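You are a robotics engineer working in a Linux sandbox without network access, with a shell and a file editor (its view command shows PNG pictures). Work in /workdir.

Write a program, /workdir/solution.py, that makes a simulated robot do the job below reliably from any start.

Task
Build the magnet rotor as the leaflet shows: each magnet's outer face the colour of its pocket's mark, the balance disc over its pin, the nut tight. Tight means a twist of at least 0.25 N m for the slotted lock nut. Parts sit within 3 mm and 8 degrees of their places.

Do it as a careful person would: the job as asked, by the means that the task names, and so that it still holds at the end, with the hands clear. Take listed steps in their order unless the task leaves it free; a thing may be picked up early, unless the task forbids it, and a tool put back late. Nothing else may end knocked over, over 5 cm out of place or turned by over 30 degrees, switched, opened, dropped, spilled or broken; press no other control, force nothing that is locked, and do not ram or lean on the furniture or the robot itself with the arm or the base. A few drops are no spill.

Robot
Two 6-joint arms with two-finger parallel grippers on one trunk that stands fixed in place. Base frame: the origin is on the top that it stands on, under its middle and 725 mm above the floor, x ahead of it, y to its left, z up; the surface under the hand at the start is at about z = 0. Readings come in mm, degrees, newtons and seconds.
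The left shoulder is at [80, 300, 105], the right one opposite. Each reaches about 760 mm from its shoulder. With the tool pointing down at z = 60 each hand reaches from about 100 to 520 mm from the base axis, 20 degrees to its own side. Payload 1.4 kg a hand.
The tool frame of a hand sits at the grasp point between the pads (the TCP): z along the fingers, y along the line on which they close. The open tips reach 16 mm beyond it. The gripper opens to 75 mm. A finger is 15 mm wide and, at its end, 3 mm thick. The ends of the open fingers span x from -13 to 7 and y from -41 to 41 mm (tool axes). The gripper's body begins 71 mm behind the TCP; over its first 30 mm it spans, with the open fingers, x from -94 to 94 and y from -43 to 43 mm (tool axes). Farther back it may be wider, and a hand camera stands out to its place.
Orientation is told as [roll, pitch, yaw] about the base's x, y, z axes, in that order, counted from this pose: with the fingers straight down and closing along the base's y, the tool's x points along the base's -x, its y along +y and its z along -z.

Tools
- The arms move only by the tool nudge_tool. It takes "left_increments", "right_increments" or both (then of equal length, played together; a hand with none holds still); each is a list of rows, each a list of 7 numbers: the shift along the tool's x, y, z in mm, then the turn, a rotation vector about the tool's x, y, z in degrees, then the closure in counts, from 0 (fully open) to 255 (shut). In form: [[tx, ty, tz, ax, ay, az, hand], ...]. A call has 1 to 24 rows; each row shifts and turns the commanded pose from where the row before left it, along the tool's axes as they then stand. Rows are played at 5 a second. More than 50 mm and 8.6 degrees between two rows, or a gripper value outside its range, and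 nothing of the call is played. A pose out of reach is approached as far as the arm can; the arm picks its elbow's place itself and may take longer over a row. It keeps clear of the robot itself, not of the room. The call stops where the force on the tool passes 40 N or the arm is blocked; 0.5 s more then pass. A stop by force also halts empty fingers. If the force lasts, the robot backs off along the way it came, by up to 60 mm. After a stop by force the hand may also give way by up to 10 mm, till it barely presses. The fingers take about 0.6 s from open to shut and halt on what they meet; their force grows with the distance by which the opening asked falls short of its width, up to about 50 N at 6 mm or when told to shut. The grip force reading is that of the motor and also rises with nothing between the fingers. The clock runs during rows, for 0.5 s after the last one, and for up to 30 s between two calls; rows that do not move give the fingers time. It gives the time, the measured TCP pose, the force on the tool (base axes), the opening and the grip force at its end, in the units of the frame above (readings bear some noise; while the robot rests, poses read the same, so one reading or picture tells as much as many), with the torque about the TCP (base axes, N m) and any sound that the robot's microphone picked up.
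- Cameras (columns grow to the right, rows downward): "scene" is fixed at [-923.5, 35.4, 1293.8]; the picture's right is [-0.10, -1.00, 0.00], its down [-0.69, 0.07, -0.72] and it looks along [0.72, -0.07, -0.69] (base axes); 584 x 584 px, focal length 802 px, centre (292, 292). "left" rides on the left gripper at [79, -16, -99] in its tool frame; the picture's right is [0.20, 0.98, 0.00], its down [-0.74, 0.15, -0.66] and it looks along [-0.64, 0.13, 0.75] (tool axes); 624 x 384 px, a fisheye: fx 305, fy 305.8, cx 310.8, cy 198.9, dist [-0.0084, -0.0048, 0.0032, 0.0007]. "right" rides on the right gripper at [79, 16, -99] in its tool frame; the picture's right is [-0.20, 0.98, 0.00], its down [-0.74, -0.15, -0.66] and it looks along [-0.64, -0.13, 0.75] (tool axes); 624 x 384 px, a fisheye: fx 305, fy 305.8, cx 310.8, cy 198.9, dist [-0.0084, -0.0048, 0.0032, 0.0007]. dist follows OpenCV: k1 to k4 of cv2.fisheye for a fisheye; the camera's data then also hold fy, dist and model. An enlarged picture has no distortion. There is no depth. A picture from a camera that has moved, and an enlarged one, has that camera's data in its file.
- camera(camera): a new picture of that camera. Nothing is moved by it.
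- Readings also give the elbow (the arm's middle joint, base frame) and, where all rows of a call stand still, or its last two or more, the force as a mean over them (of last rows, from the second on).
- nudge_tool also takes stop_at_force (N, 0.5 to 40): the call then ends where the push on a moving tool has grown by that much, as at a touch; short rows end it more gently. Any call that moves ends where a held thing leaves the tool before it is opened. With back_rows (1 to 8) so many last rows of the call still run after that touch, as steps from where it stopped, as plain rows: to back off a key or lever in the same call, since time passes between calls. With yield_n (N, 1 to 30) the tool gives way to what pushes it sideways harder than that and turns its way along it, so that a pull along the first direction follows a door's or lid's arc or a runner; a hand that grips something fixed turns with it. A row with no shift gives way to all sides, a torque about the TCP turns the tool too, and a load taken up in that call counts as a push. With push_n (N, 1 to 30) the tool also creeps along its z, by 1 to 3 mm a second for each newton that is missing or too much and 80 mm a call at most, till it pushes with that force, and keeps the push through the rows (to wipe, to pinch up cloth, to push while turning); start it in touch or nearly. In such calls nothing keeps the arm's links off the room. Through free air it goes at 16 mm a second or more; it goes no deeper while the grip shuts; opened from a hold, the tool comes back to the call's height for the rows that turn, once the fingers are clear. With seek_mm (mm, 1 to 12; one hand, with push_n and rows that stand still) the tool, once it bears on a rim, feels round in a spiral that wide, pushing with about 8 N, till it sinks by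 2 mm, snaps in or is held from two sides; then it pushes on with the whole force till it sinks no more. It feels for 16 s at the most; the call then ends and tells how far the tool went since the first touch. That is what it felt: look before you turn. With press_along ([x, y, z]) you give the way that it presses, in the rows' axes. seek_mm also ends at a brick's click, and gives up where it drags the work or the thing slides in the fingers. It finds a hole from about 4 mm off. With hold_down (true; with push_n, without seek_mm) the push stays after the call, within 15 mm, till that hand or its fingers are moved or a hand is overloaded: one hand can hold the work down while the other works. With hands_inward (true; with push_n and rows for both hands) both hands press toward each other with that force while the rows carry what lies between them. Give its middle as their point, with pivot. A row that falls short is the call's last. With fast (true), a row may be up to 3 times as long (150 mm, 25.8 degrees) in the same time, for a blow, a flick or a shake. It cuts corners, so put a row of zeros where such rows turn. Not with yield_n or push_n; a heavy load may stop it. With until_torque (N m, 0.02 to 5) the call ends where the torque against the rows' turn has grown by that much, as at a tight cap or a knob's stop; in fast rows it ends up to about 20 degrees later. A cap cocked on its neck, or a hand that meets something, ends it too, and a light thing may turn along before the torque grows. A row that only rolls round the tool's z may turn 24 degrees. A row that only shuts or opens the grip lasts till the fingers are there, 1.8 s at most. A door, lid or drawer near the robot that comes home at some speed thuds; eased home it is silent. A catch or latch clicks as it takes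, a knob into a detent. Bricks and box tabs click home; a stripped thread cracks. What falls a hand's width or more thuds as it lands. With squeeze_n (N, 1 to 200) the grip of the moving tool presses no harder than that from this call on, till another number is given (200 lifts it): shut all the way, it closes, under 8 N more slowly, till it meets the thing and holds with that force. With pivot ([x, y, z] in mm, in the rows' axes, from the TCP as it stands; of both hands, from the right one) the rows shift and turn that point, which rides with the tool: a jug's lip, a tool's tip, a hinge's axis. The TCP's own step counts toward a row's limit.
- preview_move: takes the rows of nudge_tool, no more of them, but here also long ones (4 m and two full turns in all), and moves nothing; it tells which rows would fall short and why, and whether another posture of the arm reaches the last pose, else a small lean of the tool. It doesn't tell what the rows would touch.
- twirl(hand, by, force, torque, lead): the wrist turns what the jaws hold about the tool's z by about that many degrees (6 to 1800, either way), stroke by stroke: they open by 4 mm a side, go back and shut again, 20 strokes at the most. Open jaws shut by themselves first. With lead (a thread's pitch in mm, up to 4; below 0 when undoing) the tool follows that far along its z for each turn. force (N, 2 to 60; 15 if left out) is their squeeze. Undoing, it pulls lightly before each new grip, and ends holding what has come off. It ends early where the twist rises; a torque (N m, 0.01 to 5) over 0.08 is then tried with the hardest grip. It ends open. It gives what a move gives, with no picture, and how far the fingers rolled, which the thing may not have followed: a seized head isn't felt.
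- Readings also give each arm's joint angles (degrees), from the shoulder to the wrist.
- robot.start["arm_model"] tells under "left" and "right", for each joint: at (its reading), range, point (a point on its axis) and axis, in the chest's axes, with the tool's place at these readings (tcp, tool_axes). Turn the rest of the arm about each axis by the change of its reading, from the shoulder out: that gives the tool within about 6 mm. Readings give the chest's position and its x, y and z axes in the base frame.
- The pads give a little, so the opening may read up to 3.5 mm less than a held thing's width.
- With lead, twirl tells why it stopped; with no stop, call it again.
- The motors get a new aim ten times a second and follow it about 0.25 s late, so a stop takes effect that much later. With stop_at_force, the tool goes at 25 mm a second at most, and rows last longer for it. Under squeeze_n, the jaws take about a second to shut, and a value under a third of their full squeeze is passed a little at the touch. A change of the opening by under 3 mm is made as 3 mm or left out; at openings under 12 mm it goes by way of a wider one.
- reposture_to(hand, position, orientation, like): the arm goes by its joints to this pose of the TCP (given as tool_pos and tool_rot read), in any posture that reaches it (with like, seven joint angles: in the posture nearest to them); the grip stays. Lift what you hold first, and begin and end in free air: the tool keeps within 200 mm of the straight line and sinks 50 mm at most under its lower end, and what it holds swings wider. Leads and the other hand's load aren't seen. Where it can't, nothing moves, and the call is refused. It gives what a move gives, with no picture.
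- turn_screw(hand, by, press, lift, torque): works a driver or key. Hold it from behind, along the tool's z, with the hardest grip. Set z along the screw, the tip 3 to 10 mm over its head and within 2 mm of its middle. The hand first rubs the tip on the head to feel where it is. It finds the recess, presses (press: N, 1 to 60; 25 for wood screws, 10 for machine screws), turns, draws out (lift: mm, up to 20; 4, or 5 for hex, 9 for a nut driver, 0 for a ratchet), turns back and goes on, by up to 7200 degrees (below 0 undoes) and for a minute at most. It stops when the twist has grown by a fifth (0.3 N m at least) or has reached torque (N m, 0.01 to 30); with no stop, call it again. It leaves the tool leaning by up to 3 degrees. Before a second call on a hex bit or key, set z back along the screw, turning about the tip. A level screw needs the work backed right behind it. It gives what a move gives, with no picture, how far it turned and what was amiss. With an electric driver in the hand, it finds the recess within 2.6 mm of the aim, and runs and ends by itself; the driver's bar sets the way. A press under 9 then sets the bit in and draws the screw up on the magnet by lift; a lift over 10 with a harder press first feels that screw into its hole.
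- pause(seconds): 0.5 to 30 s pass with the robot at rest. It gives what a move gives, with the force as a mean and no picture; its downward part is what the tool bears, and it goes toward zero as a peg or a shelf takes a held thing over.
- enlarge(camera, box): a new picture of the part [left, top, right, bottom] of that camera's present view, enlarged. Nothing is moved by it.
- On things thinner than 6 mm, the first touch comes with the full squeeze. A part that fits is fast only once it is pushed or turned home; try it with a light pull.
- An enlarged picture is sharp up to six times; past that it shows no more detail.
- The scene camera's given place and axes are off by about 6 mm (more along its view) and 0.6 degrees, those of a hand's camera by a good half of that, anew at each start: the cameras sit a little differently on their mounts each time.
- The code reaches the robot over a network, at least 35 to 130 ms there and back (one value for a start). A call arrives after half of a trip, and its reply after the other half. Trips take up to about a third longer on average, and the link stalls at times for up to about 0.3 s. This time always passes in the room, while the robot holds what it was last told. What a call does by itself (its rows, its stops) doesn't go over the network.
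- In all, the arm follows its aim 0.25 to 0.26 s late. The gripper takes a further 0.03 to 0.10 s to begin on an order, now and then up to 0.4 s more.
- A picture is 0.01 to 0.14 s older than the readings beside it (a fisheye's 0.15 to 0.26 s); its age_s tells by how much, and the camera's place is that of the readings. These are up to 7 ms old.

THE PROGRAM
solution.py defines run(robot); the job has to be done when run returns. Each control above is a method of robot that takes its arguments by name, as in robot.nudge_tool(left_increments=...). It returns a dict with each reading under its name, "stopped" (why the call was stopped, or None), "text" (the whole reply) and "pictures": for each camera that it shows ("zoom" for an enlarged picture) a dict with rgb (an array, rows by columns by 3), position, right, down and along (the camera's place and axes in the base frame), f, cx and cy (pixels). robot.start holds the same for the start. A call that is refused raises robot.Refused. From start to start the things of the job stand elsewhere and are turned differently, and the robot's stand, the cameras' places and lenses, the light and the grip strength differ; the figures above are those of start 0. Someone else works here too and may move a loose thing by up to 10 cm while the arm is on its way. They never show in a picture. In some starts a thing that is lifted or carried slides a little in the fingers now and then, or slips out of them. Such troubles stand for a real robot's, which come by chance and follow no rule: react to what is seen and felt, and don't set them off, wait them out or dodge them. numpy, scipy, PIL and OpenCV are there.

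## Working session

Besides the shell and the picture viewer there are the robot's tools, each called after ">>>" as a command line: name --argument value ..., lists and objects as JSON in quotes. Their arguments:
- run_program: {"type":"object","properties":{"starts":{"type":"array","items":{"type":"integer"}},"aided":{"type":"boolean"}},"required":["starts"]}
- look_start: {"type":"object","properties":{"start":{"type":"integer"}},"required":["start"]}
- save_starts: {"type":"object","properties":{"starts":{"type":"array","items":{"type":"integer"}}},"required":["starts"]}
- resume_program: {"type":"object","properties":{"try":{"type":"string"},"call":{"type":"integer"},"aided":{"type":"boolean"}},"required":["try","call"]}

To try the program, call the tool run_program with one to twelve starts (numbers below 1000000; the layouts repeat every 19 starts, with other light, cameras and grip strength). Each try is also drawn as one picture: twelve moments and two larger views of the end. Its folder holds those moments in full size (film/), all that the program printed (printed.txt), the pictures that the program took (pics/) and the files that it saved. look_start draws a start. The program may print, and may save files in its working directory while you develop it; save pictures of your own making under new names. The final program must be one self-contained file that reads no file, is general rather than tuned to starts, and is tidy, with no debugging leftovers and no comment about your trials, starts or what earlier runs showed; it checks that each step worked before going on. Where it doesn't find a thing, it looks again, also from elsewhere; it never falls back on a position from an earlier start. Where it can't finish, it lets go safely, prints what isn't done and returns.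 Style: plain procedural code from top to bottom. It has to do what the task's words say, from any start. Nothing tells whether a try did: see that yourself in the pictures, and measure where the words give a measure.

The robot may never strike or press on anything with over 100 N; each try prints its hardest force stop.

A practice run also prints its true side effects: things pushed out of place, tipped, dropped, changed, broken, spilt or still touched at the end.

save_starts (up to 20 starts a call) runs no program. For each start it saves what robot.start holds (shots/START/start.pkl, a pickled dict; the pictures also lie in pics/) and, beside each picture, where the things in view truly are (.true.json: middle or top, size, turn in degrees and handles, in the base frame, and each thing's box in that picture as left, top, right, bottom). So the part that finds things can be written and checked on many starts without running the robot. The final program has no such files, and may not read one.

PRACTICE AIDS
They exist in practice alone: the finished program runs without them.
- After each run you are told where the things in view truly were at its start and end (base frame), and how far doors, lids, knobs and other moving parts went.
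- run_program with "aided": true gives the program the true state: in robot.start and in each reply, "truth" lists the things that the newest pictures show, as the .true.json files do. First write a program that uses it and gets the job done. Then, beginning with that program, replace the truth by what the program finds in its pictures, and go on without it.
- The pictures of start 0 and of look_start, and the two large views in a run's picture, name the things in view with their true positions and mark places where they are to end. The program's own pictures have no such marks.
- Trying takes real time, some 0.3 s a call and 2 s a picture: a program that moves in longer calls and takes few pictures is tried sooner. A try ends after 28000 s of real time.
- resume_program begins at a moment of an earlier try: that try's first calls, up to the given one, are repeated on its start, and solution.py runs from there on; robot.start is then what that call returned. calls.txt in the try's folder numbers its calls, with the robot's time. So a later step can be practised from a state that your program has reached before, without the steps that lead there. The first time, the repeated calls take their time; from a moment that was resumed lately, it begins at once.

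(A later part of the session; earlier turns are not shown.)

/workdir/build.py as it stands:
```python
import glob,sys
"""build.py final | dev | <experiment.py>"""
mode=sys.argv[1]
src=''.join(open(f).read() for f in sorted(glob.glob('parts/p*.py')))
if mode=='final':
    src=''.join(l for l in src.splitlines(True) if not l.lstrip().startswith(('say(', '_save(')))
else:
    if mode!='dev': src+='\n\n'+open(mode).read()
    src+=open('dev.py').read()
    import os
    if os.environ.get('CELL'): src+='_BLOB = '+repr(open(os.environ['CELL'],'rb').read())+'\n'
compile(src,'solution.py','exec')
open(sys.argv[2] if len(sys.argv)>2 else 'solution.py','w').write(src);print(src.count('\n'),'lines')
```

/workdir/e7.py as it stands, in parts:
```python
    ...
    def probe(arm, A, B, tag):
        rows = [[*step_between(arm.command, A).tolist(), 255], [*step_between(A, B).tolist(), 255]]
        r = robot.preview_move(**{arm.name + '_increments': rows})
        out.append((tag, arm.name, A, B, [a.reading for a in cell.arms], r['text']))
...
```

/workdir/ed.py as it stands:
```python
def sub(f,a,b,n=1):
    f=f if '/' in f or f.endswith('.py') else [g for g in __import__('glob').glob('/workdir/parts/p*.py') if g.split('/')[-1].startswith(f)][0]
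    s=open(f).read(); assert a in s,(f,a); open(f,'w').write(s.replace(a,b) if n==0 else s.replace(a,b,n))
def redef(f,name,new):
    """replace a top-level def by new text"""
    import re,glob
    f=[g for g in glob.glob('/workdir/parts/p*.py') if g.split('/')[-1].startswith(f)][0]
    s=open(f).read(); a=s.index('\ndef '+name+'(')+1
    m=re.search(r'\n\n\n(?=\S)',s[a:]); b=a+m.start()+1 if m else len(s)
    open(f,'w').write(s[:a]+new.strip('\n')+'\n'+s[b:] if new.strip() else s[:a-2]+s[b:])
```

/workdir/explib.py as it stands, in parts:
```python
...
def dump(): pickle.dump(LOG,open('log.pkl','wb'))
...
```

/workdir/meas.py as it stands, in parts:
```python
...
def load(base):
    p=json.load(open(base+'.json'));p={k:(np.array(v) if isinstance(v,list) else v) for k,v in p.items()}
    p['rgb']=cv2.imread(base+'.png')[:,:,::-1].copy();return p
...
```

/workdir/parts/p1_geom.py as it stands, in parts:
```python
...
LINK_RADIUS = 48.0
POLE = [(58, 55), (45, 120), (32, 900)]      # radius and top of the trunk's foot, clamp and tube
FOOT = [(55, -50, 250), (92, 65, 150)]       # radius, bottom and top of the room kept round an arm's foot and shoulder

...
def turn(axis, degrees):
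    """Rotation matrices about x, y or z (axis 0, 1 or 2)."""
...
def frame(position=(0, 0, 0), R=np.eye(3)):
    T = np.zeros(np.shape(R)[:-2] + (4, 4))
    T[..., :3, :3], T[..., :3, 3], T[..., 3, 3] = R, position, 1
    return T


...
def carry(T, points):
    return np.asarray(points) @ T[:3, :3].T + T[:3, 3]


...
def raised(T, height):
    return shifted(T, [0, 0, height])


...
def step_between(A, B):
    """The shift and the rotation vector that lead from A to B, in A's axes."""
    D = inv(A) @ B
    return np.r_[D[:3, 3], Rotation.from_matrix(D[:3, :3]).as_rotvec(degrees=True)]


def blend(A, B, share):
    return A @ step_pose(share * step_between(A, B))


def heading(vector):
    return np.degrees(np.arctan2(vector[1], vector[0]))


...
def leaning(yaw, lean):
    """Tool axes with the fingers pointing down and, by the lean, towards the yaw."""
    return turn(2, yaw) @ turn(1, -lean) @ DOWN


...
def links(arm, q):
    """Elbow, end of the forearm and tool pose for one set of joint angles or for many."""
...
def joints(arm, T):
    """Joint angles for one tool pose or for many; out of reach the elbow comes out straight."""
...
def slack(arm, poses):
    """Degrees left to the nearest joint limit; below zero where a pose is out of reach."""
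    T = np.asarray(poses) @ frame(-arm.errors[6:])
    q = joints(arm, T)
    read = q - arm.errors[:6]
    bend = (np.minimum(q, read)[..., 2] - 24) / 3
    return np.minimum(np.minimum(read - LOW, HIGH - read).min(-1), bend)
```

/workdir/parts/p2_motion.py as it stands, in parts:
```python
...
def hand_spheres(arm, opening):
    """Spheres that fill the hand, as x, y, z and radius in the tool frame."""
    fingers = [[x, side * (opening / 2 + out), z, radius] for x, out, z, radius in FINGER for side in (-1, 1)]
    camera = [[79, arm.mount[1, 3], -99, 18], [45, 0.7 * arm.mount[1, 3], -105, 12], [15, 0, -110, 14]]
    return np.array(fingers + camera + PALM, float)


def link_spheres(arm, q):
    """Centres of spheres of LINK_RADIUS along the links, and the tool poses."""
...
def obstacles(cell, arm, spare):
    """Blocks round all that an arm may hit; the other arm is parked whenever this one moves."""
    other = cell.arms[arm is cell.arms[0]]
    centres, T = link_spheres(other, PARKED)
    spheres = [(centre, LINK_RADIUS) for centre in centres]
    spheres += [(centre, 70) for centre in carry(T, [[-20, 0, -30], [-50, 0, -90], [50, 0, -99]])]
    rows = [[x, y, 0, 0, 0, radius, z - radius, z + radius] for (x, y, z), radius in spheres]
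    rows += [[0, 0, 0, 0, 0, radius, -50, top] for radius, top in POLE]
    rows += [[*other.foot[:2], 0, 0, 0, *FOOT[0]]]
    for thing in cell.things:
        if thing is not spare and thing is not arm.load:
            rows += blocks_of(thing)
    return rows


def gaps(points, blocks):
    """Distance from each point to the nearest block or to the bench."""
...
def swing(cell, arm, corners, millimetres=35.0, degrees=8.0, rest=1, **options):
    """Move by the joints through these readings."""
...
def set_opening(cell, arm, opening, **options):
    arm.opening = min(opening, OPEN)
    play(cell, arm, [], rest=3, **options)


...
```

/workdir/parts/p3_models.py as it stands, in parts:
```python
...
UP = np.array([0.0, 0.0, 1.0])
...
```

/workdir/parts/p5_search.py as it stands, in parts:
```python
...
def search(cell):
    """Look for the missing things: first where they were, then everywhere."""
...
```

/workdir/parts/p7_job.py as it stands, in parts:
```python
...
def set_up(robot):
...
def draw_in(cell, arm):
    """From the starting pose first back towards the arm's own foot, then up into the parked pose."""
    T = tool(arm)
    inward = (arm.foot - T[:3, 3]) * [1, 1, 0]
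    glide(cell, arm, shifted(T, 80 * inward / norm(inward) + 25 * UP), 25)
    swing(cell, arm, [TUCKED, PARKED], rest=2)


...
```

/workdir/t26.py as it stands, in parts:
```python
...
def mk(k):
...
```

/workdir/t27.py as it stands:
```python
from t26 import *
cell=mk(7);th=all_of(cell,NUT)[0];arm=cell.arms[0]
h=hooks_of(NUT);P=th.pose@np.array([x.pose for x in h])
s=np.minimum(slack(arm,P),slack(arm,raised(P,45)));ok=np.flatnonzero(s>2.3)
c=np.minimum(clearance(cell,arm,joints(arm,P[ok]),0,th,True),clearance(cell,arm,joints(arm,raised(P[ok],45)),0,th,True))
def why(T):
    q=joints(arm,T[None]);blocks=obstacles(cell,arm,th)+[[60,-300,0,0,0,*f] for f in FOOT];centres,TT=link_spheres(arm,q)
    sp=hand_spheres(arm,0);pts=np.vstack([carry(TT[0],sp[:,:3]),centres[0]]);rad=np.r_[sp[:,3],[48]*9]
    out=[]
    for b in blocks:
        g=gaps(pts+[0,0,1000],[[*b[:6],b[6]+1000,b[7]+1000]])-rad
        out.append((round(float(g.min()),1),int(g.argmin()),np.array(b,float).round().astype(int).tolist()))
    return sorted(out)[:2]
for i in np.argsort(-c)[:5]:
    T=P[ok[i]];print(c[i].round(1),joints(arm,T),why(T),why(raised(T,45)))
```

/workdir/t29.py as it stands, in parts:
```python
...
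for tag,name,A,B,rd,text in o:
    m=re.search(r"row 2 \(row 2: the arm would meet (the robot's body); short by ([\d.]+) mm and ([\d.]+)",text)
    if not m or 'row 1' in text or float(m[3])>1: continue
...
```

```bash
cd /workdir && python - <<'E'
from ed import *
sub('p1','POLE = [(58, 55), (45, 120), (32, 900)]      # radius and top of the trunk\'s foot, clamp and tube','POLE = [(60, -50, 60), (84, 80, 150), (50, -50, 900)]    # radius, bottom and top of the room kept round the trunk')
sub('p1',"FOOT = [(55, -50, 250), (92, 65, 150)]       # radius, bottom and top of the room kept round an arm's foot and shoulder","FOOT = [(55, -50, 250), (72, 65, 150)]                   # the same round an arm's foot and shoulder")
sub('p2',"rows += [[0, 0, 0, 0, 0, radius, -50, top] for radius, top in POLE]","rows += [[0, 0, 0, 0, 0, *size] for size in POLE]")
E
cat off.py | head -20; python build.py dev; python t26.py; python t27.py
```

```text
"""offline helpers: load the program as a module, reload views of a run"""
import subprocess,pickle,glob,json,cv2,numpy as np,importlib,sys,os
src=''.join(open(f).read() for f in sorted(glob.glob('/workdir/parts/p*.py')))
exec(compile(src,'prog','exec'))
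def say(*a): print(*[f'{x:.2f}' if isinstance(x,(float,np.floating)) else x for x in a])
np.set_printoptions(precision=2,suppress=True,linewidth=200)
from mont import mont
def load_fits(run):
    log,fits,moves=pickle.load(open(run+'/dev.pkl','rb'))[:3]
    calls=[c for c,n,k,r in log if n in('enlarge','camera')]
    files=sorted((f for f in glob.glob(run+'/pics/*.png') if not os.path.basename(f).startswith('000')),key=lambda f:int(os.path.basename(f).split('_')[0]))
    return log,fits,dict(zip(calls,files))
def fit_view(f,files):
    c=max(k for k in files if k<=f['call']);p=json.load(open(files[c][:-4]+'.json'));p['rgb']=cv2.imread(files[c])[:,:,::-1].copy()
    return view_of(p,f['pose'],f['bodies'])
def overlay(view,model,T,s=1,crop=False):
    im=cv2.resize(np.ascontiguousarray(np.uint8(view.rgb[:,:,::-1].clip(0,255))),None,fx=s,fy=s,interpolation=cv2.INTER_CUBIC);E=placed(visible_edges(view,model,T),T)
    if len(E)<3: return im
    sc=scale_at(view,T[:3,3]);seen,across,found=find_edges(view,E,.8*sc);uv=project(view,E[:,:3])
    for p,g in zip(uv,found&(norm(seen-uv,axis=1)<max(.5*sc,1))):
1960 lines
 0 core [ 332. -163.] | disc [108. 112.] take 31(203) direct 23 |  nut [ 534. -491.] take 28(113) direct 25 | take [31 31 31 31 31 29 29 26] give [26 23 21 26 22 27 27 23] pairs [27 23 19 21 21 26 27 21]
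 1 core [ 332. -163.] | disc [171.  77.] take 31(420) direct 26 |  nut [ 533. -448.] take 30(127) direct 26 | take [31 31 31 31 31 27 27 26] give [26 23 21 26 22 27 27 23] pairs [20 26 22 26 27 27 22 21]
 2 core [ 332. -163.] | disc [106.  86.] take 31(58) direct 19 |  nut [ 648. -248.] take 20(26) direct 20 | take [31 31 31 31 31 31 31 29] give [26 23 21 26 22 27 27 23] pairs [26 22 20 26 21 22 27 27]
 3 core [350. -20.] | disc [ 694. -142.] take 11(5) direct 0 |  nut [ 155. -166.] take 31(316) direct 25 | take [25 20 27 23 31 31 26 22] give [25 26 25 21 21 21 25 26] pairs [25 20  8 21 21 21  8  8]
 4 core [ 368. -198.] | disc [131. 135.] take 31(341) direct 26 |  nut [ 471. -457.] take 31(254) direct 26 | take [31 31 31 31 27 27 25 23] give [26 20 23 26 25 27 27 21] pairs [25 21 27 26 23 21 25 10]
 5 core [ 403. -233.] | disc [148.  63.] take 31(323) direct 26 |  nut [ 504. -403.] take 31(200) direct 26 | take [31 31 31 31 26 22 25 20] give [21  8 23 23 26 27 27 21] pairs [22 27 27 26  8 21 21 20]
 6 core [ 297. -198.] | disc [150. 173.] take 31(219) direct 26 |  nut [ 490. -414.] take 31(215) direct 28 | take [13 31 31 31 31 31 31 30] give [26 23 23 26 21 27 27 21] pairs [ 0 27 22 27 21 24 24 21]
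 7 core [ 270. -200.] | disc [258. 204.] take 31(394) direct 22 |  nut [ 137. -252.] take 0(0) direct 0 | take [31 31 31 31 31 31 31 31] give [21 25 23 20 26 21 27 27] pairs [20 20 21 23 26 25 27 27]
 8 core [ 332. -163.] | disc [185. 200.] take 31(299) direct 22 |  nut [ 588. -296.] take 25(85) direct 25 | take [31 31 31 31 31 31 31 31] give [26 23 21 26 22 27 27 23] pairs [20 22 23 26 26 27 20 27]
 9 core [ 332. -163.] | disc [153.  69.] take 31(321) direct 26 |  nut [ 519. -348.] take 31(216) direct 26 | take [31 31 31 31 27 23 27 23] give [26 23 21 26 22 27 27 23] pairs [27 27 26 20 19 21 23 21]
10 core [ 332. -163.] | disc [ 44. 138.] take 29(72) direct 13 |  nut [ 250. -291.] take 31(245) direct 26 | take [31 31 31 31 31 25 31 25] give [26 23 21 26 22 27 27 23] pairs [18 22 27 27 26 21 23 21]
11 core [ 332. -163.] | disc [155. 195.] take 31(159) direct 22 |  nut [ 442. -123.] take 31(11) direct 26 | take [31 31 31 27 31 31 31 31] give [26 23 21 26 22 27 27 23] pairs [17 22 26 21 21 27 23 27]
12 core [ 403. -233.] | disc [189.  -7.] take 31(473) direct 26 |  nut [ 662. -212.] take 18(13) direct 18 | take [31 31 31 31 31 27 27 26] give [21  8 23 23 26 27 27 21] pairs [ 8 26 21 27 22 21 27 21]
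13 core [332. 163.] | disc [538. 450.] take 28(122) direct 25 |  nut [379.  16.] take 31(417) direct 26 | take [31 31 31 31 31 31 23 31] give [22 26 21 23 26 23 27 27] pairs [26 27 26 21 23 23 20 20]
14 core [332. 163.] | disc [543. 480.] take 26(105) direct 25 |  nut [  79. -121.] take 30(109) direct 25 | take [31 31 31 31 31 31 31 31] give [22 26 21 23 26 23 27 27] pairs [23 27 21 27 26 22 23 26]
15 core [ 297. -127.] | disc [194. 165.] take 31(419) direct 26 |  nut [ 523. -240.] take 31(195) direct 26 | take [22 29 31 31 31 31 31 31] give [23 23 21 23 25 27 27 26] pairs [ 8 20 21 21 23 27 26 27]
16 core [ 403. -233.] | disc [191. 121.] take 31(532) direct 26 |  nut [ 266. -394.] take 31(329) direct 26 | take [31 31 31 31 29 29 25 21] give [21  8 23 23 26 27 27 21] pairs [21 27 21 24 21 21 25  8]
17 core [332. 163.] | disc [578. 456.] take 24(67) direct 24 |  nut [103.  -1.] take 0(0) direct 0 | take [31 26 31 27 31 31 31 31] give [22 26 21 23 26 23 27 27] pairs [26 26 27 21 27 23 22 20]
18 core [350. -20.] | disc [677.  10.] take 0(0) direct 0 |  nut [ 84. -81.] take 23(14) direct 12 | take [25 22 27 23 31 31 31 31] give [25 26 25 21 21 21 25 26] pairs [25 21 21 21 26 21 24 23]
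5.2 [-75.87  53.22  54.42  46.06 -14.98  17.39] [(5.0, 38, [270, -200, -90, 0, 0, 55, -50, 99]), (10.4, 35, [60, -300, 0, 0, 0, 72, 65, 150])] [(10.5, 35, [60, -300, 0, 0, 0, 72, 65, 150]), (12.7, 48, [154, -300, 0, 0, 0, 70, 312, 452])]
1.5 [-82.33  36.91  88.23  16.66  12.9   60.84] [(1.7, 44, [0, 0, 0, 0, 0, 50, -50, 900]), (3.8, 35, [60, -300, 0, 0, 0, 72, 65, 150])] [(1.5, 44, [0, 0, 0, 0, 0, 50, -50, 900]), (3.8, 35, [60, -300, 0, 0, 0, 72, 65, 150])]
1.0 [-77.67  54.19  51.27  50.23  -6.    31.97] [(0.9, 35, [60, -300, 0, 0, 0, 72, 65, 150]), (1.2, 38, [270, -200, -90, 0, 0, 55, -50, 99])] [(1.2, 35, [60, -300, 0, 0, 0, 72, 65, 150]), (9.4, 46, [154, -300, 0, 0, 0, 70, 312, 452])]
0.4 [-81.73  40.1   80.16  26.34  11.16  61.37] [(0.4, 35, [60, -300, 0, 0, 0, 72, 65, 150]), (4.3, 31, [270, -200, -90, 0, 0, 55, -50, 99])] [(0.4, 35, [60, -300, 0, 0, 0, 72, 65, 150]), (6.2, 44, [0, 0, 0, 0, 0, 50, -50, 900])]
-1.0 [-79.3   33.08 102.02  -5.08   1.76  46.48] [(-1.0, 38, [270, -200, -90, 0, 0, 55, -50, 99]), (17.3, 44, [0, 0, 0, 0, 0, 50, -50, 900])] [(16.4, 4, [60, -300, 0, 0, 0, 72, 65, 150]), (18.5, 44, [0, 0, 0, 0, 0, 50, -50, 900])]
```

```bash
cd /workdir && cat e7.py; python - <<'E'
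import pickle
o=pickle.load(open('runs/023_start7/probe.pkl','rb'))
print(len(o))
for t in o[:3]+o[40:42]: print(repr(t[-1][:600]))
E
```

```text
import re
def run(robot):
    cell = set_up(robot)
    for arm in cell.arms: draw_in(cell, arm)
    L, R = cell.arms
    rng = np.random.default_rng(1); out = []
    def probe(arm, A, B, tag):
        rows = [[*step_between(arm.command, A).tolist(), 255], [*step_between(A, B).tolist(), 255]]
        r = robot.preview_move(**{arm.name + '_increments': rows})
        out.append((tag, arm.name, A, B, [a.reading for a in cell.arms], r['text']))
    swing(cell, L, np.array([[-70, -10, 75, 70, 0, 0], [-80, 20, 65, 45, 0, 0.]]), rest=2); set_opening(cell, L, 0)
    for q0 in (0, -90):
        swing(cell, R, np.array([[q0, *PARKED[1:]]]), rest=2)
        n = 0
        while n < 45:
            Rm = leaning(rng.uniform(220, 320), rng.uniform(20, 55)) @ turn(2, rng.uniform(-100, 100))
            z = rng.uniform(15, 70)
            A = frame((200 + rng.uniform(-30, 30), -170 + rng.uniform(-40, 20), z), Rm); B = frame((70, -295, z), Rm)
            if min(slack(L, A), slack(L, blend(A, B, .7))) < 3: continue
            probe(L, A, B, q0); n += 1
    n = 0
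    while n < 50:
        Rm = leaning(rng.uniform(0, 360), rng.uniform(-20, 50)); z = rng.uniform(15, 70); a = np.radians(rng.uniform(-120, -60))
        d = np.array([np.cos(a), np.sin(a), 0])
        A = frame(R.foot + 260 * d + z * UP, Rm); B = frame(R.foot + 70 * d + z * UP, Rm)
        if min(slack(R, A), slack(R, blend(A, B, .6))) < 3: continue
        probe(R, A, B, 'own'); n += 1
    _pk.dump(out, open('probe.pkl', 'wb'))
140
"left hand would fall short: row 2 (row 2: the arm would meet the robot's body; short by 51.0 mm and 0.0 degrees; no clear posture reaches the last pose from here)"
'left hand would fall short: row 2 (row 2: the arm would meet the other arm; short by 111.0 mm and 0.0 degrees; no clear posture reaches the last pose from here)'
"left hand would fall short: row 2 (row 2: the arm would meet the robot's body; short by 63.0 mm and 0.0 degrees; no clear posture reaches the last pose from here)"
"left hand would fall short: row 2 (row 2: the arm would meet the robot's body; short by 57.0 mm and 0.0 degrees; no clear posture reaches the last pose from here)"
'left hand would fall short: row 2 (row 2: the arm would meet the other arm; short by 83.0 mm and 0.0 degrees; no clear posture reaches the last pose from here)'
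```

View /workdir/start0/pics/000_scene.png

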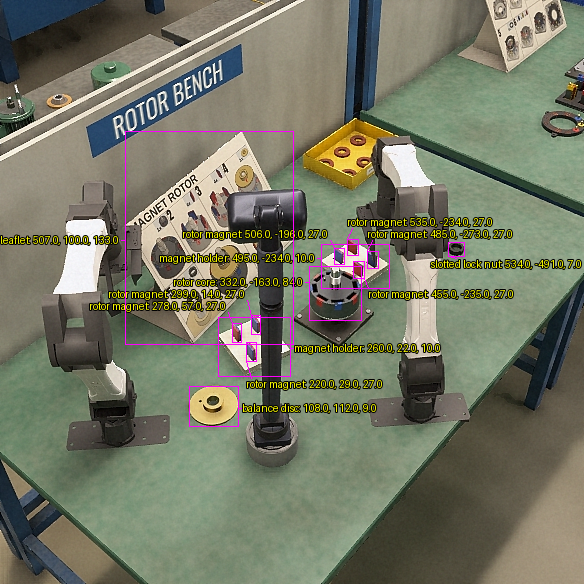

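```bash
cd /workdir && cat > e8.py <<'E'
def run(robot):
    cell = set_up(robot)
    for arm in cell.arms: draw_in(cell, arm)
    L, R = cell.arms
    rng = np.random.default_rng(1); out = []
    def probe(arm, A, B, tag, closure):
        rows = [[*step_between(arm.command, A).tolist(), closure], [*step_between(A, B).tolist(), closure]]
        r = robot.preview_move(**{arm.name + '_increments': rows})
        out.append((tag, arm.name, A, B, closure, r['text']))
    swing(cell, L, np.array([[-60, -20, 85, 84, 0, 0.]]), rest=2)
    for opening in (56, 0):
        set_opening(cell, L, opening)
        n = 0
        while n < (200 if opening else 60):
            Rm = leaning(rng.uniform(0, 360), rng.uniform(-20, 50)); z = rng.uniform(10, 65); a = np.radians(rng.uniform(-50, 90))
            d = np.array([np.cos(a), np.sin(a), 0])
            A = frame(230 * d + z * UP, Rm); B = frame(40 * d + z * UP, Rm)
            if min(slack(L, A), slack(L, blend(A, B, .4)), slack(L, blend(A, B, .8))) < 3: continue
            if min(slack(L, blend(L.command, A, s)) for s in np.linspace(0, 1, 8)) < 2: continue
            probe(L, A, B, opening, int(round(255 * (1 - opening / 75)))); n += 1
    _pk.dump(out, open('probe.pkl', 'wb'))
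E
python build.py e8.py
```

```text
1983 lines
```

>>> run_program --starts '[0]'

```text
start 0: the program ran to its end; ended at 58 s after 267 calls; force stops 0; side effects: none; picture: runs/024_start0/film.png
truly, at the start (base frame, mm): rotor magnet middle [220.0, 29.0, 27.0], turned -63.0 degrees; rotor magnet middle [278.0, 57.0, 27.0], turned 117.0 degrees; rotor magnet middle [299.0, 14.0, 27.0], turned -63.0 degrees; rotor magnet middle [455.0, -235.0, 27.0], turned 128.0 degrees; rotor magnet middle [506.0, -196.0, 27.0], turned -52.0 degrees; rotor magnet middle [485.0, -273.0, 27.0], turned -52.0 degrees; rotor magnet middle [535.0, -234.0, 27.0], turned 128.0 degrees; balance disc middle [108.0, 112.0, 9.0], turned -24.0 degrees; slotted lock nut middle [534.0, -491.0, 7.0], turned 102.0 degrees; rotor core middle [332.0, -163.0, 84.0], turned -45.0 degrees; magnet holder middle [495.0, -234.0, 10.0], turned -52.0 degrees; leaflet middle [507.0, 100.0, 133.0], turned -37.0 degrees; magnet holder middle [260.0, 22.0, 10.0], turned -63.0 degrees
truly, at the end (base frame, mm): rotor magnet middle [220.0, 29.0, 27.0], turned -63.0 degrees; rotor magnet middle [278.0, 57.0, 27.0], turned 117.0 degrees; rotor magnet middle [299.0, 14.0, 27.0], turned -63.0 degrees; rotor magnet middle [455.0, -235.0, 27.0], turned 128.0 degrees; rotor magnet middle [506.0, -196.0, 27.0], turned -52.0 degrees; rotor magnet middle [485.0, -273.0, 27.0], turned -52.0 degrees; rotor magnet middle [535.0, -234.0, 27.0], turned 128.0 degrees; balance disc middle [108.0, 112.0, 9.0], turned -24.0 degrees; slotted lock nut middle [534.0, -491.0, 7.0], turned 102.0 degrees; magnet holder middle [260.0, 22.0, 10.0], turned -63.0 degrees; rotor core middle [332.0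, -163.0, 84.0], turned -45.0 degrees; leaflet middle [507.0, 100.0, 133.0], turned -37.0 degrees; magnet holder middle [495.0, -234.0, 10.0], turned -52.0 degrees
```

```bash
cd /workdir && cat > t30.py <<'E'
from t26 import *
import re,collections
cell=mk(0);arm=cell.arms[0]
o=pickle.load(open('runs/024_start0/probe.pkl','rb'))
print(collections.Counter(re.sub(r'[\d.]+ mm and [\d.]+','',t[-1])[:110] for t in o).most_common(8))
rows=[]
for w,name,A,B,cl,text in o:
    m=re.search(r"row 2 \(row 2: the arm would meet (the robot's body); short by ([\d.]+) mm and ([\d.]+)",text)
    if not m or 'row 1' in text or float(m[3])>1: continue
    d=norm(B[:3,3]-A[:3,3]);T=blend(A,B,1-float(m[2])/d);q=joints(arm,T)
    centres,TT=link_spheres(arm,q[None]);sp=hand_spheres(arm,w)
    pts=np.vstack([carry(TT[0],sp[:,:3]),centres[0]]);rad=np.r_[sp[:,3],[48]*9]
    g=np.hypot(*pts[:,:2].T)-rad;k=g.argmin()
    rows.append((int(k),int(pts[k,2]),int(g[k]),int(heading(pts[k])),w,int(np.hypot(*T[:2,3]))))
    
by=collections.defaultdict(list)
for r in rows: by[r[0]].append(r[1:4])
for k in sorted(by): print(k,sorted(by[k]))
E
python t30.py
```

```text
[("left hand would fall short: row 2 (row 2: the arm would meet the robot's body; short by  degrees; no clear pos", 187), ("left hand would fall short: row 1, 2 (row 1: the arm would meet the robot's body; short by  degrees; no clear ", 72), ('left hand would fall short: row 1, 2 (row 1: the arm would meet the other arm; short by  degrees; no clear pos', 1)]
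24 [(66, 43, -18), (72, 40, -38), (75, 36, 4), (78, 31, 15), (79, 36, 39), (79, 40, 0), (81, 36, 42), (82, 38, -27), (82, 49, 19), (84, 34, 10), (84, 38, 32), (85, 37, 2), (94, 37, 34), (99, 26, -23), (109, 28, 24), (110, 21, -22), (111, 27, 41), (112, 26, 25)]
26 [(64, 39, 20), (83, 37, 35), (92, 34, -6), (94, 28, 12), (111, 23, 28), (118, 27, -16), (122, 26, -10)]
28 [(73, 34, 3), (77, 34, -5), (101, 31, -27), (105, 27, -9), (126, 20, -1), (142, 31, -33)]
30 [(85, 34, 28), (88, 33, -53), (91, 33, 19), (95, 30, 12), (97, 26, 9), (102, 16, 33), (102, 18, 77), (106, 23, 10), (106, 31, -12), (109, 28, -13), (111, 15, -51), (118, 30, 81), (120, 9, 46), (122, 5, 37), (122, 64, 49), (122, 93, 31), (122, 106, 35), (126, 9, 74), (126, 142, 40), (134, 6, -2), (139, 29, -27), (141, 28, 92), (145, 40, 32), (146, 20, 28), (149, 146, 44), (151, 31, 29)]
31 [(75, 29, 40), (76, 24, -9), (119, 6, 25)]
32 [(52, 59, -18), (54, 50, 45), (54, 60, -9), (68, 30, 10), (75, 36, -69), (80, 28, 70), (84, 42, -21), (93, 31, 27), (96, 30, -21), (109, 20, -97), (110, 22, -29), (115, 22, 67), (120, 7, -45), (122, 10, -86), (122, 34, 60), (123, 20, 54), (126, 20, -97), (127, 46, -104), (129, 6, 15), (129, 9, 12), (133, 17, 53), (133, 33, 55), (134, 10, -68), (135, 19, 71), (137, 3, -36), (137, 10, -81), (138, 23, 74), (140, 0, -6), (144, 5, -9), (144, 8, -97), (145, 26, 56), (147, 8, 72), (152, 34, -67), (153, 3, -57), (154, 2, 43), (162, 10, -87), (164, 23, 81), (169, -6, 1)]
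33 [(126, 42, 74), (168, 21, -64)]
34 [(165, 34, -23), (166, 7, -43)]
35 [(99, 24, -33)]
37 [(90, 33, -8), (102, 29, 37), (105, 32, 44), (105, 33, 41), (106, 26, 20), (117, 14, -36), (122, 12, -56), (130, 114, 52), (135, 4, -29), (146, 23, 36), (158, 6, 56), (158, 14, 72), (162, -2, 6), (167, 11, 65), (169, 12, 63)]
38 [(137, 9, -10), (144, 5, 15)]
43 [(280, 32, 20)]
44 [(274, -2, 2), (290, 42, 14), (291, -21, 91)]
45 [(267, 55, 19), (276, 8, -22), (278, 0, -12), (280, 36, 16), (286, 13, -1), (286, 32, 5), (291, 12, 5), (293, -6, -46), (297, 13, -5), (302, -25, 11), (303, 11, -16), (306, 7, -1), (307, -15, 19), (308, -7, 19), (308, 6, -14), (309, 14, 2), (310, -27, 11), (310, 8, -2), (310, 22, 22), (310, 26, -3), (311, -19, 23)]
46 [(256, 18, 3), (256, 19, 10), (266, 50, -8), (277, -6, 14), (279, 17, -1), (293, -2, -1)]
47 [(178, 21, -6), (196, 6, -17), (198, 15, 17), (208, 15, 20), (212, -20, -51), (214, 5, -5), (218, 0, 23), (221, 2, 12), (229, 9, 21)]
48 [(161, 17, 5), (181, -6, -9), (183, -16, 49), (185, -10, 5), (187, -2, 76), (188, -2, -35), (192, 6, -5), (194, -2, 57), (197, 4, 28), (197, 18, 4), (199, -6, 65), (200, 18, -20), (202, 4, -12), (204, -6, 70), (212, 33, -6), (217, 36, -10), (219, 7, 6), (220, -8, 13), (221, -13, 48), (222, -2, 75), (229, 17, -20), (234, 9, -10), (241, 12, 86), (245, 3, 40), (246, -19, 0), (250, 15, 39), (255, 20, 28)]
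```

```bash
cd /workdir && grep -nE "SETBACK|!!" runs/021_start10/dev.txt | cut -c1-420 | tail -12; python - <<'E'
from t26 import *
cell=mk(10);arm=cell.arms[0]
log,fits,moves=pickle.load(open('runs/021_start10/dev.pkl','rb'))[:3]
for m in moves:
    if 353<=m[0]<=358 or 366<=m[0]<=369 or 378<=m[0]<=381:
        print(m[0],m[1],'cmd',m[5].round(1),'read',m[6].round(1),links(arm,m[5])[2][:3,3].round(),links(arm,m[6])[2][:3,3].round(), 'last',m[4][-1].round(1) if len(m[4]) else '')
E
```

```text
462:[429 700] !! nudge_tool stopped in row 9 (right hand): the held thing left the tool; the commanded pose is now the measured one ['stopped in row 9 (right hand): the held thing left the tool; the commanded pose is now the measured one']
463:[429 700] SETBACK the lock nut slipped out of the fingers
523:[508 856] !! nudge_tool stopped in row 5 (right hand): the torque grew by the amount asked; the commanded pose is now the measured one ['stopped in row 5 (right hand): the torque grew by the amount asked; the commanded pose is now the measured one']
574:[608 1097] !! nudge_tool stopped in row 24 (right hand): the held thing left the tool; the commanded pose is now the measured one ['stopped in row 24 (right hand): the held thing left the tool; the commanded pose is now the measured one']
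586:[626 1142] !! nudge_tool stopped in row 3 (right hand): the torque grew by the amount asked; the commanded pose is now the measured one ['stopped in row 3 (right hand): the torque grew by the amount asked; the commanded pose is now the measured one']
593:[637 1162] !! nudge_tool stopped in row 24 (right hand): the held thing left the tool; the commanded pose is now the measured one ['stopped in row 24 (right hand): the held thing left the tool; the commanded pose is now the measured one']
605:[654 1210] !! nudge_tool stopped in row 10 (right hand): the torque grew by the amount asked; the commanded pose is now the measured one ['stopped in row 10 (right hand): the torque grew by the amount asked; the commanded pose is now the measured one']
612:[662 1232] !! nudge_tool stopped in row 24 (right hand): the held thing left the tool; the commanded pose is now the measured one ['stopped in row 24 (right hand): the held thing left the tool; the commanded pose is now the measured one']
629:[690 1307] !! nudge_tool stopped in row 11 (right hand): the torque grew by the amount asked; the commanded pose is now the measured one ['stopped in row 11 (right hand): the torque grew by the amount asked; the commanded pose is now the measured one']
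637:[702 1340] SETBACK the nut does not come tight
644:[709 1354] !! nudge_tool stopped in row 8 (right hand): the torque grew by the amount asked; the commanded pose is now the measured one ['stopped in row 8 (right hand): the torque grew by the amount asked; the commanded pose is now the measured one']
651:[718 1368] !! nudge_tool stopped in row 3 (right hand): the torque grew by the amount asked; the commanded pose is now the measured one ['stopped in row 3 (right hand): the torque grew by the amount asked; the commanded pose is now the measured one']
354 left cmd [-122.6  -45.3  153.9   49.1   33.    57.5] read [-123.   -45.5  152.9   49.7   33.4   57.8] [ 29. 141.  44.] [ 27. 139.  50.] last [-122.6  -45.3  153.9   49.1   33.    57.5]
355 left cmd [-122.8  -45.2  154.9   47.2   33.4   57.5] read [-122.8  -45.2  154.9   47.2   33.4   57.5] [ 28. 138.  41.] [ 28. 138.  41.] last [-122.6  -44.2  158.7   43.3   33.    57.5]
356 left cmd [-122.8  -45.2  154.9   47.2   33.4   57.5] read [-122.8  -45.2  154.9   47.2   33.4   57.5] [ 28. 138.  41.] [ 28. 138.  41.] last [-122.4  -44.2  158.4   43.5   33.2   57.4]
357 left cmd [-122.9  -45.   154.8   47.3   33.5   57.7] read [-122.9  -45.   154.8   47.3   33.5   57.7] [ 28. 138.  41.] [ 28. 138.  41.] last [-122.4  -44.2  158.4   43.5   33.2   57.4]
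358 left cmd [-122.9  -45.1  154.9   47.3   33.5   57.7] read [-122.9  -45.1  154.9   47.3   33.5   57.7] [ 28. 138.  41.] [ 28. 138.  41.] last [-122.4  -44.2  158.4   43.5   33.2   57.4]
366 left cmd [-126.3  -30.1  146.5   59.1   38.9   87.3] read [-126.2  -30.3  146.7   59.    38.1   86.8] [ 28. 138.  48.] [ 27. 139.  47.] last [-126.3  -30.1  146.5   59.1   38.9   87.3]
367 left cmd [-126.1  -29.7  148.3   56.6   37.8   86.9] read [-126.1  -29.7  148.3   56.6   37.8   86.9] [ 26. 139.  38.] [ 26. 139.  38.] last [-125.9  -28.2  150.8   52.9   37.6   86.6]
368 left cmd [-126.2  -29.7  148.3   56.7   37.8   86.9] read [-126.2  -29.7  148.3   56.7   37.8   86.9] [ 26. 139.  38.] [ 26. 139.  38.] last [-125.6  -28.4  150.6   53.    37.8   86.2]
369 left cmd [-126.2  -29.6  148.2   56.7   37.8   87. ] read [-126.2  -29.6  148.2   56.7   37.8   87. ] [ 26. 139.  38.] [ 26. 139.  38.] last [-125.6  -28.4  150.6   53.    37.8   86.2]
378 left cmd [-125.2  -24.3  143.1   64.2   37.5   99.5] read [-125.2  -23.6  143.    64.2   37.2   99.1] [ 28. 139.  48.] [ 28. 140.  46.] last [-125.2  -24.3  143.1   64.2   37.5   99.5]
379 left cmd [-125.2  -21.1  147.1   58.    38.6   99.5] read [-125.2  -21.4  146.6   58.5   37.5   99.2] [ 31. 138.  25.] [ 28. 138.  26.] last [-125.2  -21.1  147.1   58.    38.6   99.5]
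380 left cmd [-125.2  -21.1  147.1   58.    38.6   99.5] read [-125.3  -21.3  146.7   58.5   37.7   99.4] [ 31. 138.  25.] [ 28. 139.  26.] last 
381 left cmd [-125.2  -25.8  137.2   71.2   38.6   99.5] read [-125.2  -24.4  138.5   70.6   37.1   99.3] [ 30. 136.  78.] [ 29. 142.  67.] last [-125.2  -25.8  137.2   71.2   38.6   99.5]
```

```bash
cd /workdir && cat > e8.py <<'E'
def run(robot):
    cell = set_up(robot)
    for arm in cell.arms: draw_in(cell, arm)
    L, R = cell.arms
    rng = np.random.default_rng(1); out = []
    def probe(arm, A, B, tag, opening):
        closure = int(round(255 * (1 - opening / 75)))
        P = [arm.command, raised(A, 60), A] + [blend(A, B, s) for s in np.linspace(0, 1, 23)[1:]]
        rows = [[*step_between(a, b).tolist(), closure] for a, b in zip(P, P[1:])]
        r = robot.preview_move(**{arm.name + '_increments': rows})
        out.append((tag, arm.name, P, opening, r['text']))
    def ok(A, B):
        return min(slack(L, A), slack(L, raised(A, 60)), slack(L, blend(A, B, .3)), slack(L, blend(A, B, .6))) > 2 and min(slack(L, blend(L.command, raised(A, 60), s)) for s in np.linspace(0, 1, 8)) > 2
    def batch(tag, n, opening, centre, a0, a1, far, near, leans=(-20, 50)):
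        set_opening(cell, L, opening); tries = 0
        while n and tries < 30000:
            tries += 1
            Rm = leaning(rng.uniform(0, 360), rng.uniform(*leans)); z = rng.uniform(10, 65); a = np.radians(rng.uniform(a0, a1))
            if not opening: Rm = Rm @ turn(2, rng.uniform(-90, 90))
            d = np.array([np.cos(a), np.sin(a), 0])
            A = frame(centre + far * d + z * UP, Rm); B = frame(centre + near * d + z * UP, Rm)
            if ok(A, B): probe(L, A, B, tag, opening); n -= 1
    swing(cell, L, np.array([[-60, -20, 85, 84, 0, 0.]]), rest=2)
    batch('pole', 200, 54, np.zeros(3), -50, 70, 200, 46)
    batch('own', 150, 54, L.foot, -120, -30, 220, 66)
    swing(cell, L, np.array([[-70, -10, 75, 70, 0, 0], [-75, 20, 65, 45, 0, 0.]]), rest=2)
    batch('other', 80, 0, R.foot, 20, 70, 200, 46, (20, 55))
    batch('other', 50, 54, R.foot, 20, 70, 200, 46, (20, 55))
    _pk.dump(out, open('probe.pkl', 'wb'))
E
python build.py e8.py
```

```text
1991 lines
```

>>> run_program --starts '[0]' --aided true

```text
start 0: the program ran to its end; ended at 105 s after 490 calls; force stops 0; side effects: none; picture: runs/025_start0/film.png
truly, at the start (base frame, mm): rotor magnet middle [220.0, 29.0, 27.0], turned -63.0 degrees; rotor magnet middle [278.0, 57.0, 27.0], turned 117.0 degrees; rotor magnet middle [299.0, 14.0, 27.0], turned -63.0 degrees; rotor magnet middle [455.0, -235.0, 27.0], turned 128.0 degrees; rotor magnet middle [506.0, -196.0, 27.0], turned -52.0 degrees; rotor magnet middle [485.0, -273.0, 27.0], turned -52.0 degrees; rotor magnet middle [535.0, -234.0, 27.0], turned 128.0 degrees; balance disc middle [108.0, 112.0, 9.0], turned -24.0 degrees; slotted lock nut middle [534.0, -491.0, 7.0], turned 102.0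 degrees; rotor core middle [332.0, -163.0, 84.0], turned -45.0 degrees; magnet holder middle [495.0, -234.0, 10.0], turned -52.0 degrees; leaflet middle [507.0, 100.0, 133.0], turned -37.0 degrees; magnet holder middle [260.0, 22.0, 10.0], turned -63.0 degrees
truly, at the end (base frame, mm): rotor magnet middle [220.0, 29.0, 27.0], turned -63.0 degrees; rotor magnet middle [278.0, 57.0, 27.0], turned 117.0 degrees; rotor magnet middle [299.0, 14.0, 27.0], turned -63.0 degrees; rotor magnet middle [455.0, -235.0, 27.0], turned 128.0 degrees; rotor magnet middle [506.0, -196.0, 27.0], turned -52.0 degrees; rotor magnet middle [485.0, -273.0, 27.0], turned -52.0 degrees; rotor magnet middle [535.0, -234.0, 27.0], turned 128.0 degrees; balance disc middle [108.0, 112.0, 9.0], turned -24.0 degrees; slotted lock nut middle [534.0, -491.0, 7.0], turned 102.0 degrees; rotor core middle [332.0, -163.0, 84.0], turned -45.0 degrees; magnet holder middle [260.0, 22.0, 10.0], turned -63.0 degrees; magnet holder middle [495.0, -234.0, 10.0], turned -52.0 degrees
```

```bash
cd /workdir && cat > t30.py <<'E'
from t26 import *
import re,collections
cell=mk(0);arm=cell.arms[0]
o=pickle.load(open('runs/025_start0/probe.pkl','rb'))
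data=[]
for tag,name,P,w,text in o:
    m=re.search(r"\(row (\d+): ([^;]*); short by ([\d.]+)",text)
    if not m: data.append((tag,w,P[-1],None,'free'));continue
    r=int(m[1])
    if r<4: continue
    data.append((tag,w,P[r-1],P[r],m[2]))
print(collections.Counter((d[0],d[4]) for d in data))
def near(T,w,c):
    q=joints(arm,T);centres,TT=link_spheres(arm,q[None]);sp=hand_spheres(arm,w)
    pts=np.vstack([carry(TT[0],sp[:,:3]),centres[0]]);rad=np.r_[sp[:,3],[48]*9]
    if c[1]==300: pts,rad=pts[:40],rad[:40]
    if c[1]==-300: rad=np.where(pts[:,2]>230,-999,rad)
    g=np.hypot(*(pts[:,:2]-c).T)-rad;k=g.argmin();return int(k),int(pts[k,2]),int(g[k])
C={'pole':np.array([0,0]),'own':np.array([60,300]),'other':np.array([60,-300])}
if __name__=='__main__':
  for tag in C:
    by=collections.defaultdict(list)
    for t,w,good,bad,why in data:
        if t==tag and 'meet' in why:
            k,z,g=near(good,w,C[tag]);by[k].append((z,g,why[-4:]) if tag!='pole' else (z,g))
    print(tag)
    for k in sorted(by): print('  ',k,' '.join(f'{x[0]}:{x[1]}'+(x[2][-1] if len(x)>2 else '') for x in sorted(by[k])))
E
python t30.py
```

```text
Counter({('pole', "the arm would meet the robot's body"): 155, ('own', "the arm would meet the robot's body"): 111, ('other', "the arm would meet the robot's body"): 78, ('other', 'the arm would meet the other arm'): 45, ('pole', 'joint 6 at its end (1 is at the shoulder)'): 4, ('other', 'free'): 1})
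pole
   24 66:43 67:40 70:41 72:37 75:35 78:29 79:36 79:47 81:35 82:37 84:35 84:43 85:43 93:35 94:27 94:45 99:27 109:39 110:23 111:28 111:29 112:28 117:17
   26 74:34 80:34 82:31 82:36 83:39 84:33 92:35 102:25 107:19 113:29 119:26 119:26 122:28 128:33
   28 51:55
   30 71:34 80:23 81:25 85:34 86:30 88:35 91:36 95:29 102:17 102:25 106:34 109:30 111:25 118:25 120:12 122:9 122:29 122:31 122:36 126:10 126:29 135:31 138:6 139:29 141:22 145:42 146:1 146:18 146:28 149:0 149:21 154:37
   31 112:15 119:13 145:0 150:46
   32 75:32 80:40 84:40 93:30 109:21 110:22 115:21 120:14 122:23 123:17 126:21 127:50 129:6 130:16 131:10 133:27 134:13 137:6 137:17 140:3 142:30 144:17 145:13 152:40 154:-2 158:-1 164:12
   33 131:20 168:29
   34 165:40 166:12
   37 137:17 160:19
   38 103:36 144:15
   45 265:30 280:34 284:10 285:29 287:29 289:29 302:-21 309:11 310:-28 310:21
   46 265:12 267:15 269:2 279:14 288:11
   47 182:29 185:29 187:12 205:16 205:17 208:7 219:13 229:-4
   48 161:27 181:7 184:-17 198:7 199:2 201:-6 201:3 205:-27 205:-2 212:0 212:32 213:-10 215:-27 219:17 220:4 222:-16 224:19 243:2 244:19 245:-22 245:2 250:11 255:19
own
   24 64:49y 65:56y 71:97y 77:71y 83:96y 84:98y 85:100y 96:61y 96:69y 97:76y 99:68y 100:62y 101:78y 102:76y 108:71y 110:69y 112:90y 113:79y 122:85y
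   25 63:99y 70:102y 71:60y 73:94y 75:63y 77:59y 81:96y 81:104y 85:61y 86:82y 88:66y 92:66y 93:98y 95:89y 97:68y 103:80y 104:63y 104:81y 108:65y 110:62y 112:64y 113:82y 115:101y 116:76y 117:91y 119:83y
   26 62:101y 77:77y 78:85y 79:101y 80:99y 83:98y 85:80y 90:66y 97:90y 101:63y 115:60y 126:89y 128:72y
   27 80:95y 109:85y 119:81y
   30 82:71y
   31 47:62y 55:86y
   32 26:80y 31:87y 33:48y 43:103y 51:97y 59:67y 60:68y 68:105y 70:50y 73:67y 76:100y 82:73y 88:63y 89:76y 93:69y 94:58y 97:76y 97:78y 102:76y 103:59y 103:79y 107:56y 107:58y 109:78y 110:69y 113:57y 116:64y 123:62y 123:67y 124:61y 125:49y 127:65y 128:43y 129:68y 132:88y 135:62y 135:64y 135:76y 138:62y 138:85y 141:60y 143:58y 144:64y 147:68y 170:52y 172:74y
   39 141:99y
other
   0 1:84y 24:75y 26:88y 34:97y 54:87y
   2 5:81y 18:81y 22:59y
   3 8:101y 12:101y 27:101y 32:86y 45:96y
   4 31:72y
   18 96:58m
   24 92:70y 95:55m
   26 96:68y 97:77y 105:66y 125:55m 125:57m 125:63y 126:78y
   30 107:60m 108:61y 109:64y 110:54m 111:57y 112:68y 112:79y 114:88y 115:76y 116:82y 118:64m 119:78y 121:69y 122:65m 123:72y 124:55m 125:51y 127:56m 128:55y 129:52m 133:100y 141:63y 142:61m 145:52y 145:56y 149:52y 155:50y 156:61y 157:71y 159:43y 163:76y
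   31 55:89y 83:82y 86:104y 89:89y 94:61m 95:60m 95:61y 103:55m 105:65m 107:56m 108:57m 111:57m 111:82y 117:77y 122:56m 123:60y 124:51m 124:69y 127:43m 131:51m 134:43m 137:66y 142:47m 146:64y
   32 68:94y 72:60m 84:69m 114:35y
   35 103:63m 131:61y 133:48m 137:75y 137:80y 146:69y 147:57m
   37 116:76y 125:87y 155:75y 156:43m 158:38m 159:73y 160:42m 160:53y 161:46m 162:43m
   38 156:46m
   48 164:33m 174:36m 181:36y 183:25m 183:94y 184:52y 192:11m 196:45m 196:59y 198:75y 201:76y 202:69y 204:77y 205:59y 205:63y 212:29y 216:58m 217:71y 218:38m 219:51y 225:53m 226:10m
```

```bash
cd /workdir && cat > t31.py <<'E'
from t30 import *
from scipy.optimize import differential_evolution as de
S=[]
for t,w,good,bad,why in data:
    if t!='pole' and 'meet' in why:
        T=blend(good,bad,.5);q=joints(arm,T);centres,TT=link_spheres(arm,q[None]);sp=hand_spheres(arm,w)
        pts=np.vstack([carry(T,sp[:,:3]),centres[0]]);rad=np.r_[sp[:,3],[48]*9]
        if t=='own': rad[40:47]=-999
        gp=(gaps(pts+[0,0,1000],[[0,0,0,0,0,58,950,1055],[0,0,0,0,0,46,950,1900]])-rad).min()
        if gp<0: continue
        S.append((t,why[-3:],T,pts-[*C[t],0],rad,w))
print(collections.Counter((s[0],s[1]) for s in S))
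def gs(p,sel):
    hx,hy,r,top,r2,top2=p
    B=[[0,0,0,hx,hy,r,950,1000+top],[0,0,0,0,0,r2,950,1000+top2]]
    return (gaps(np.array([s[3] for s in sel])+[0,0,1000],B)-np.array([s[4] for s in sel])).min(1)
def cost(p,sel):
    g=gs(p,sel);return np.mean(np.where(g>0,6*g,-g))
for name,sel in (('body',[s for s in S if s[1]=='ody']),('own',[s for s in S if s[0]=='own']),('arm',[s for s in S if s[1]=='arm']),('all',S)):
    r=de(cost,[(0,60),(0,110),(0,60),(0,150),(30,90),(100,260)],args=(sel,),seed=0,maxiter=60,popsize=12,tol=1e-3)
    print(name,r.x.round(),round(r.fun,1),np.percentile(gs(r.x,sel),[0,10,50,90,97,100]).round())
# the hand as a capsule
def cap(p,sel):
    a,b=p[:3],p[3:6];pts=np.array([carry(s[2],np.linspace(a,b,12))-[*C[s[0]],0] for s in sel])
    return gaps(pts+[0,0,1000],[[0,0,0,p[6],p[7],0,950,1000+p[8]]]).min(1)
sel=[s for s in S if s[1]=='ody']
r=de(lambda p:np.mean(abs(cap(p,sel)-np.median(cap(p,sel)))),[(-50,50),(-1,1),(-60,20),(-60,50),(-1,1),(-200,-50),(20,60),(60,110),(0,120)],seed=0,maxiter=80,popsize=10)
print(r.x.round(),r.fun,np.percentile(cap(r.x,sel),[0,10,50,90,100]))
E
python t31.py
```

```text
Counter({('pole', "the arm would meet the robot's body"): 155, ('own', "the arm would meet the robot's body"): 111, ('other', "the arm would meet the robot's body"): 78, ('other', 'the arm would meet the other arm'): 45, ('pole', 'joint 6 at its end (1 is at the shoulder)'): 4, ('other', 'free'): 1})
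Counter({('own', 'ody'): 108, ('other', 'ody'): 49, ('other', 'arm'): 25})
body [  2.  74.  41.  54.  68. 126.] 7.1 [-21. -11.  -4.   1.   5.   8.]
own [  7.  76.  29.  80.  65. 153.] 7.5 [-24. -13.  -5.   0.   2.   8.]
arm [ 51.  83.   1.  67.  57. 118.] 3.6 [-12.  -7.  -3.   0.   0.   0.]
all [  1.  73.  42.  54.  66. 126.] 7.5 [-20. -12.  -4.   0.   6.  10.]
[-23.   0. -58.  10.  -1. -89.  22.  82.  69.] 11.038474082946777 [ 28.94  48.28  69.09  86.67 125.5 ]
```

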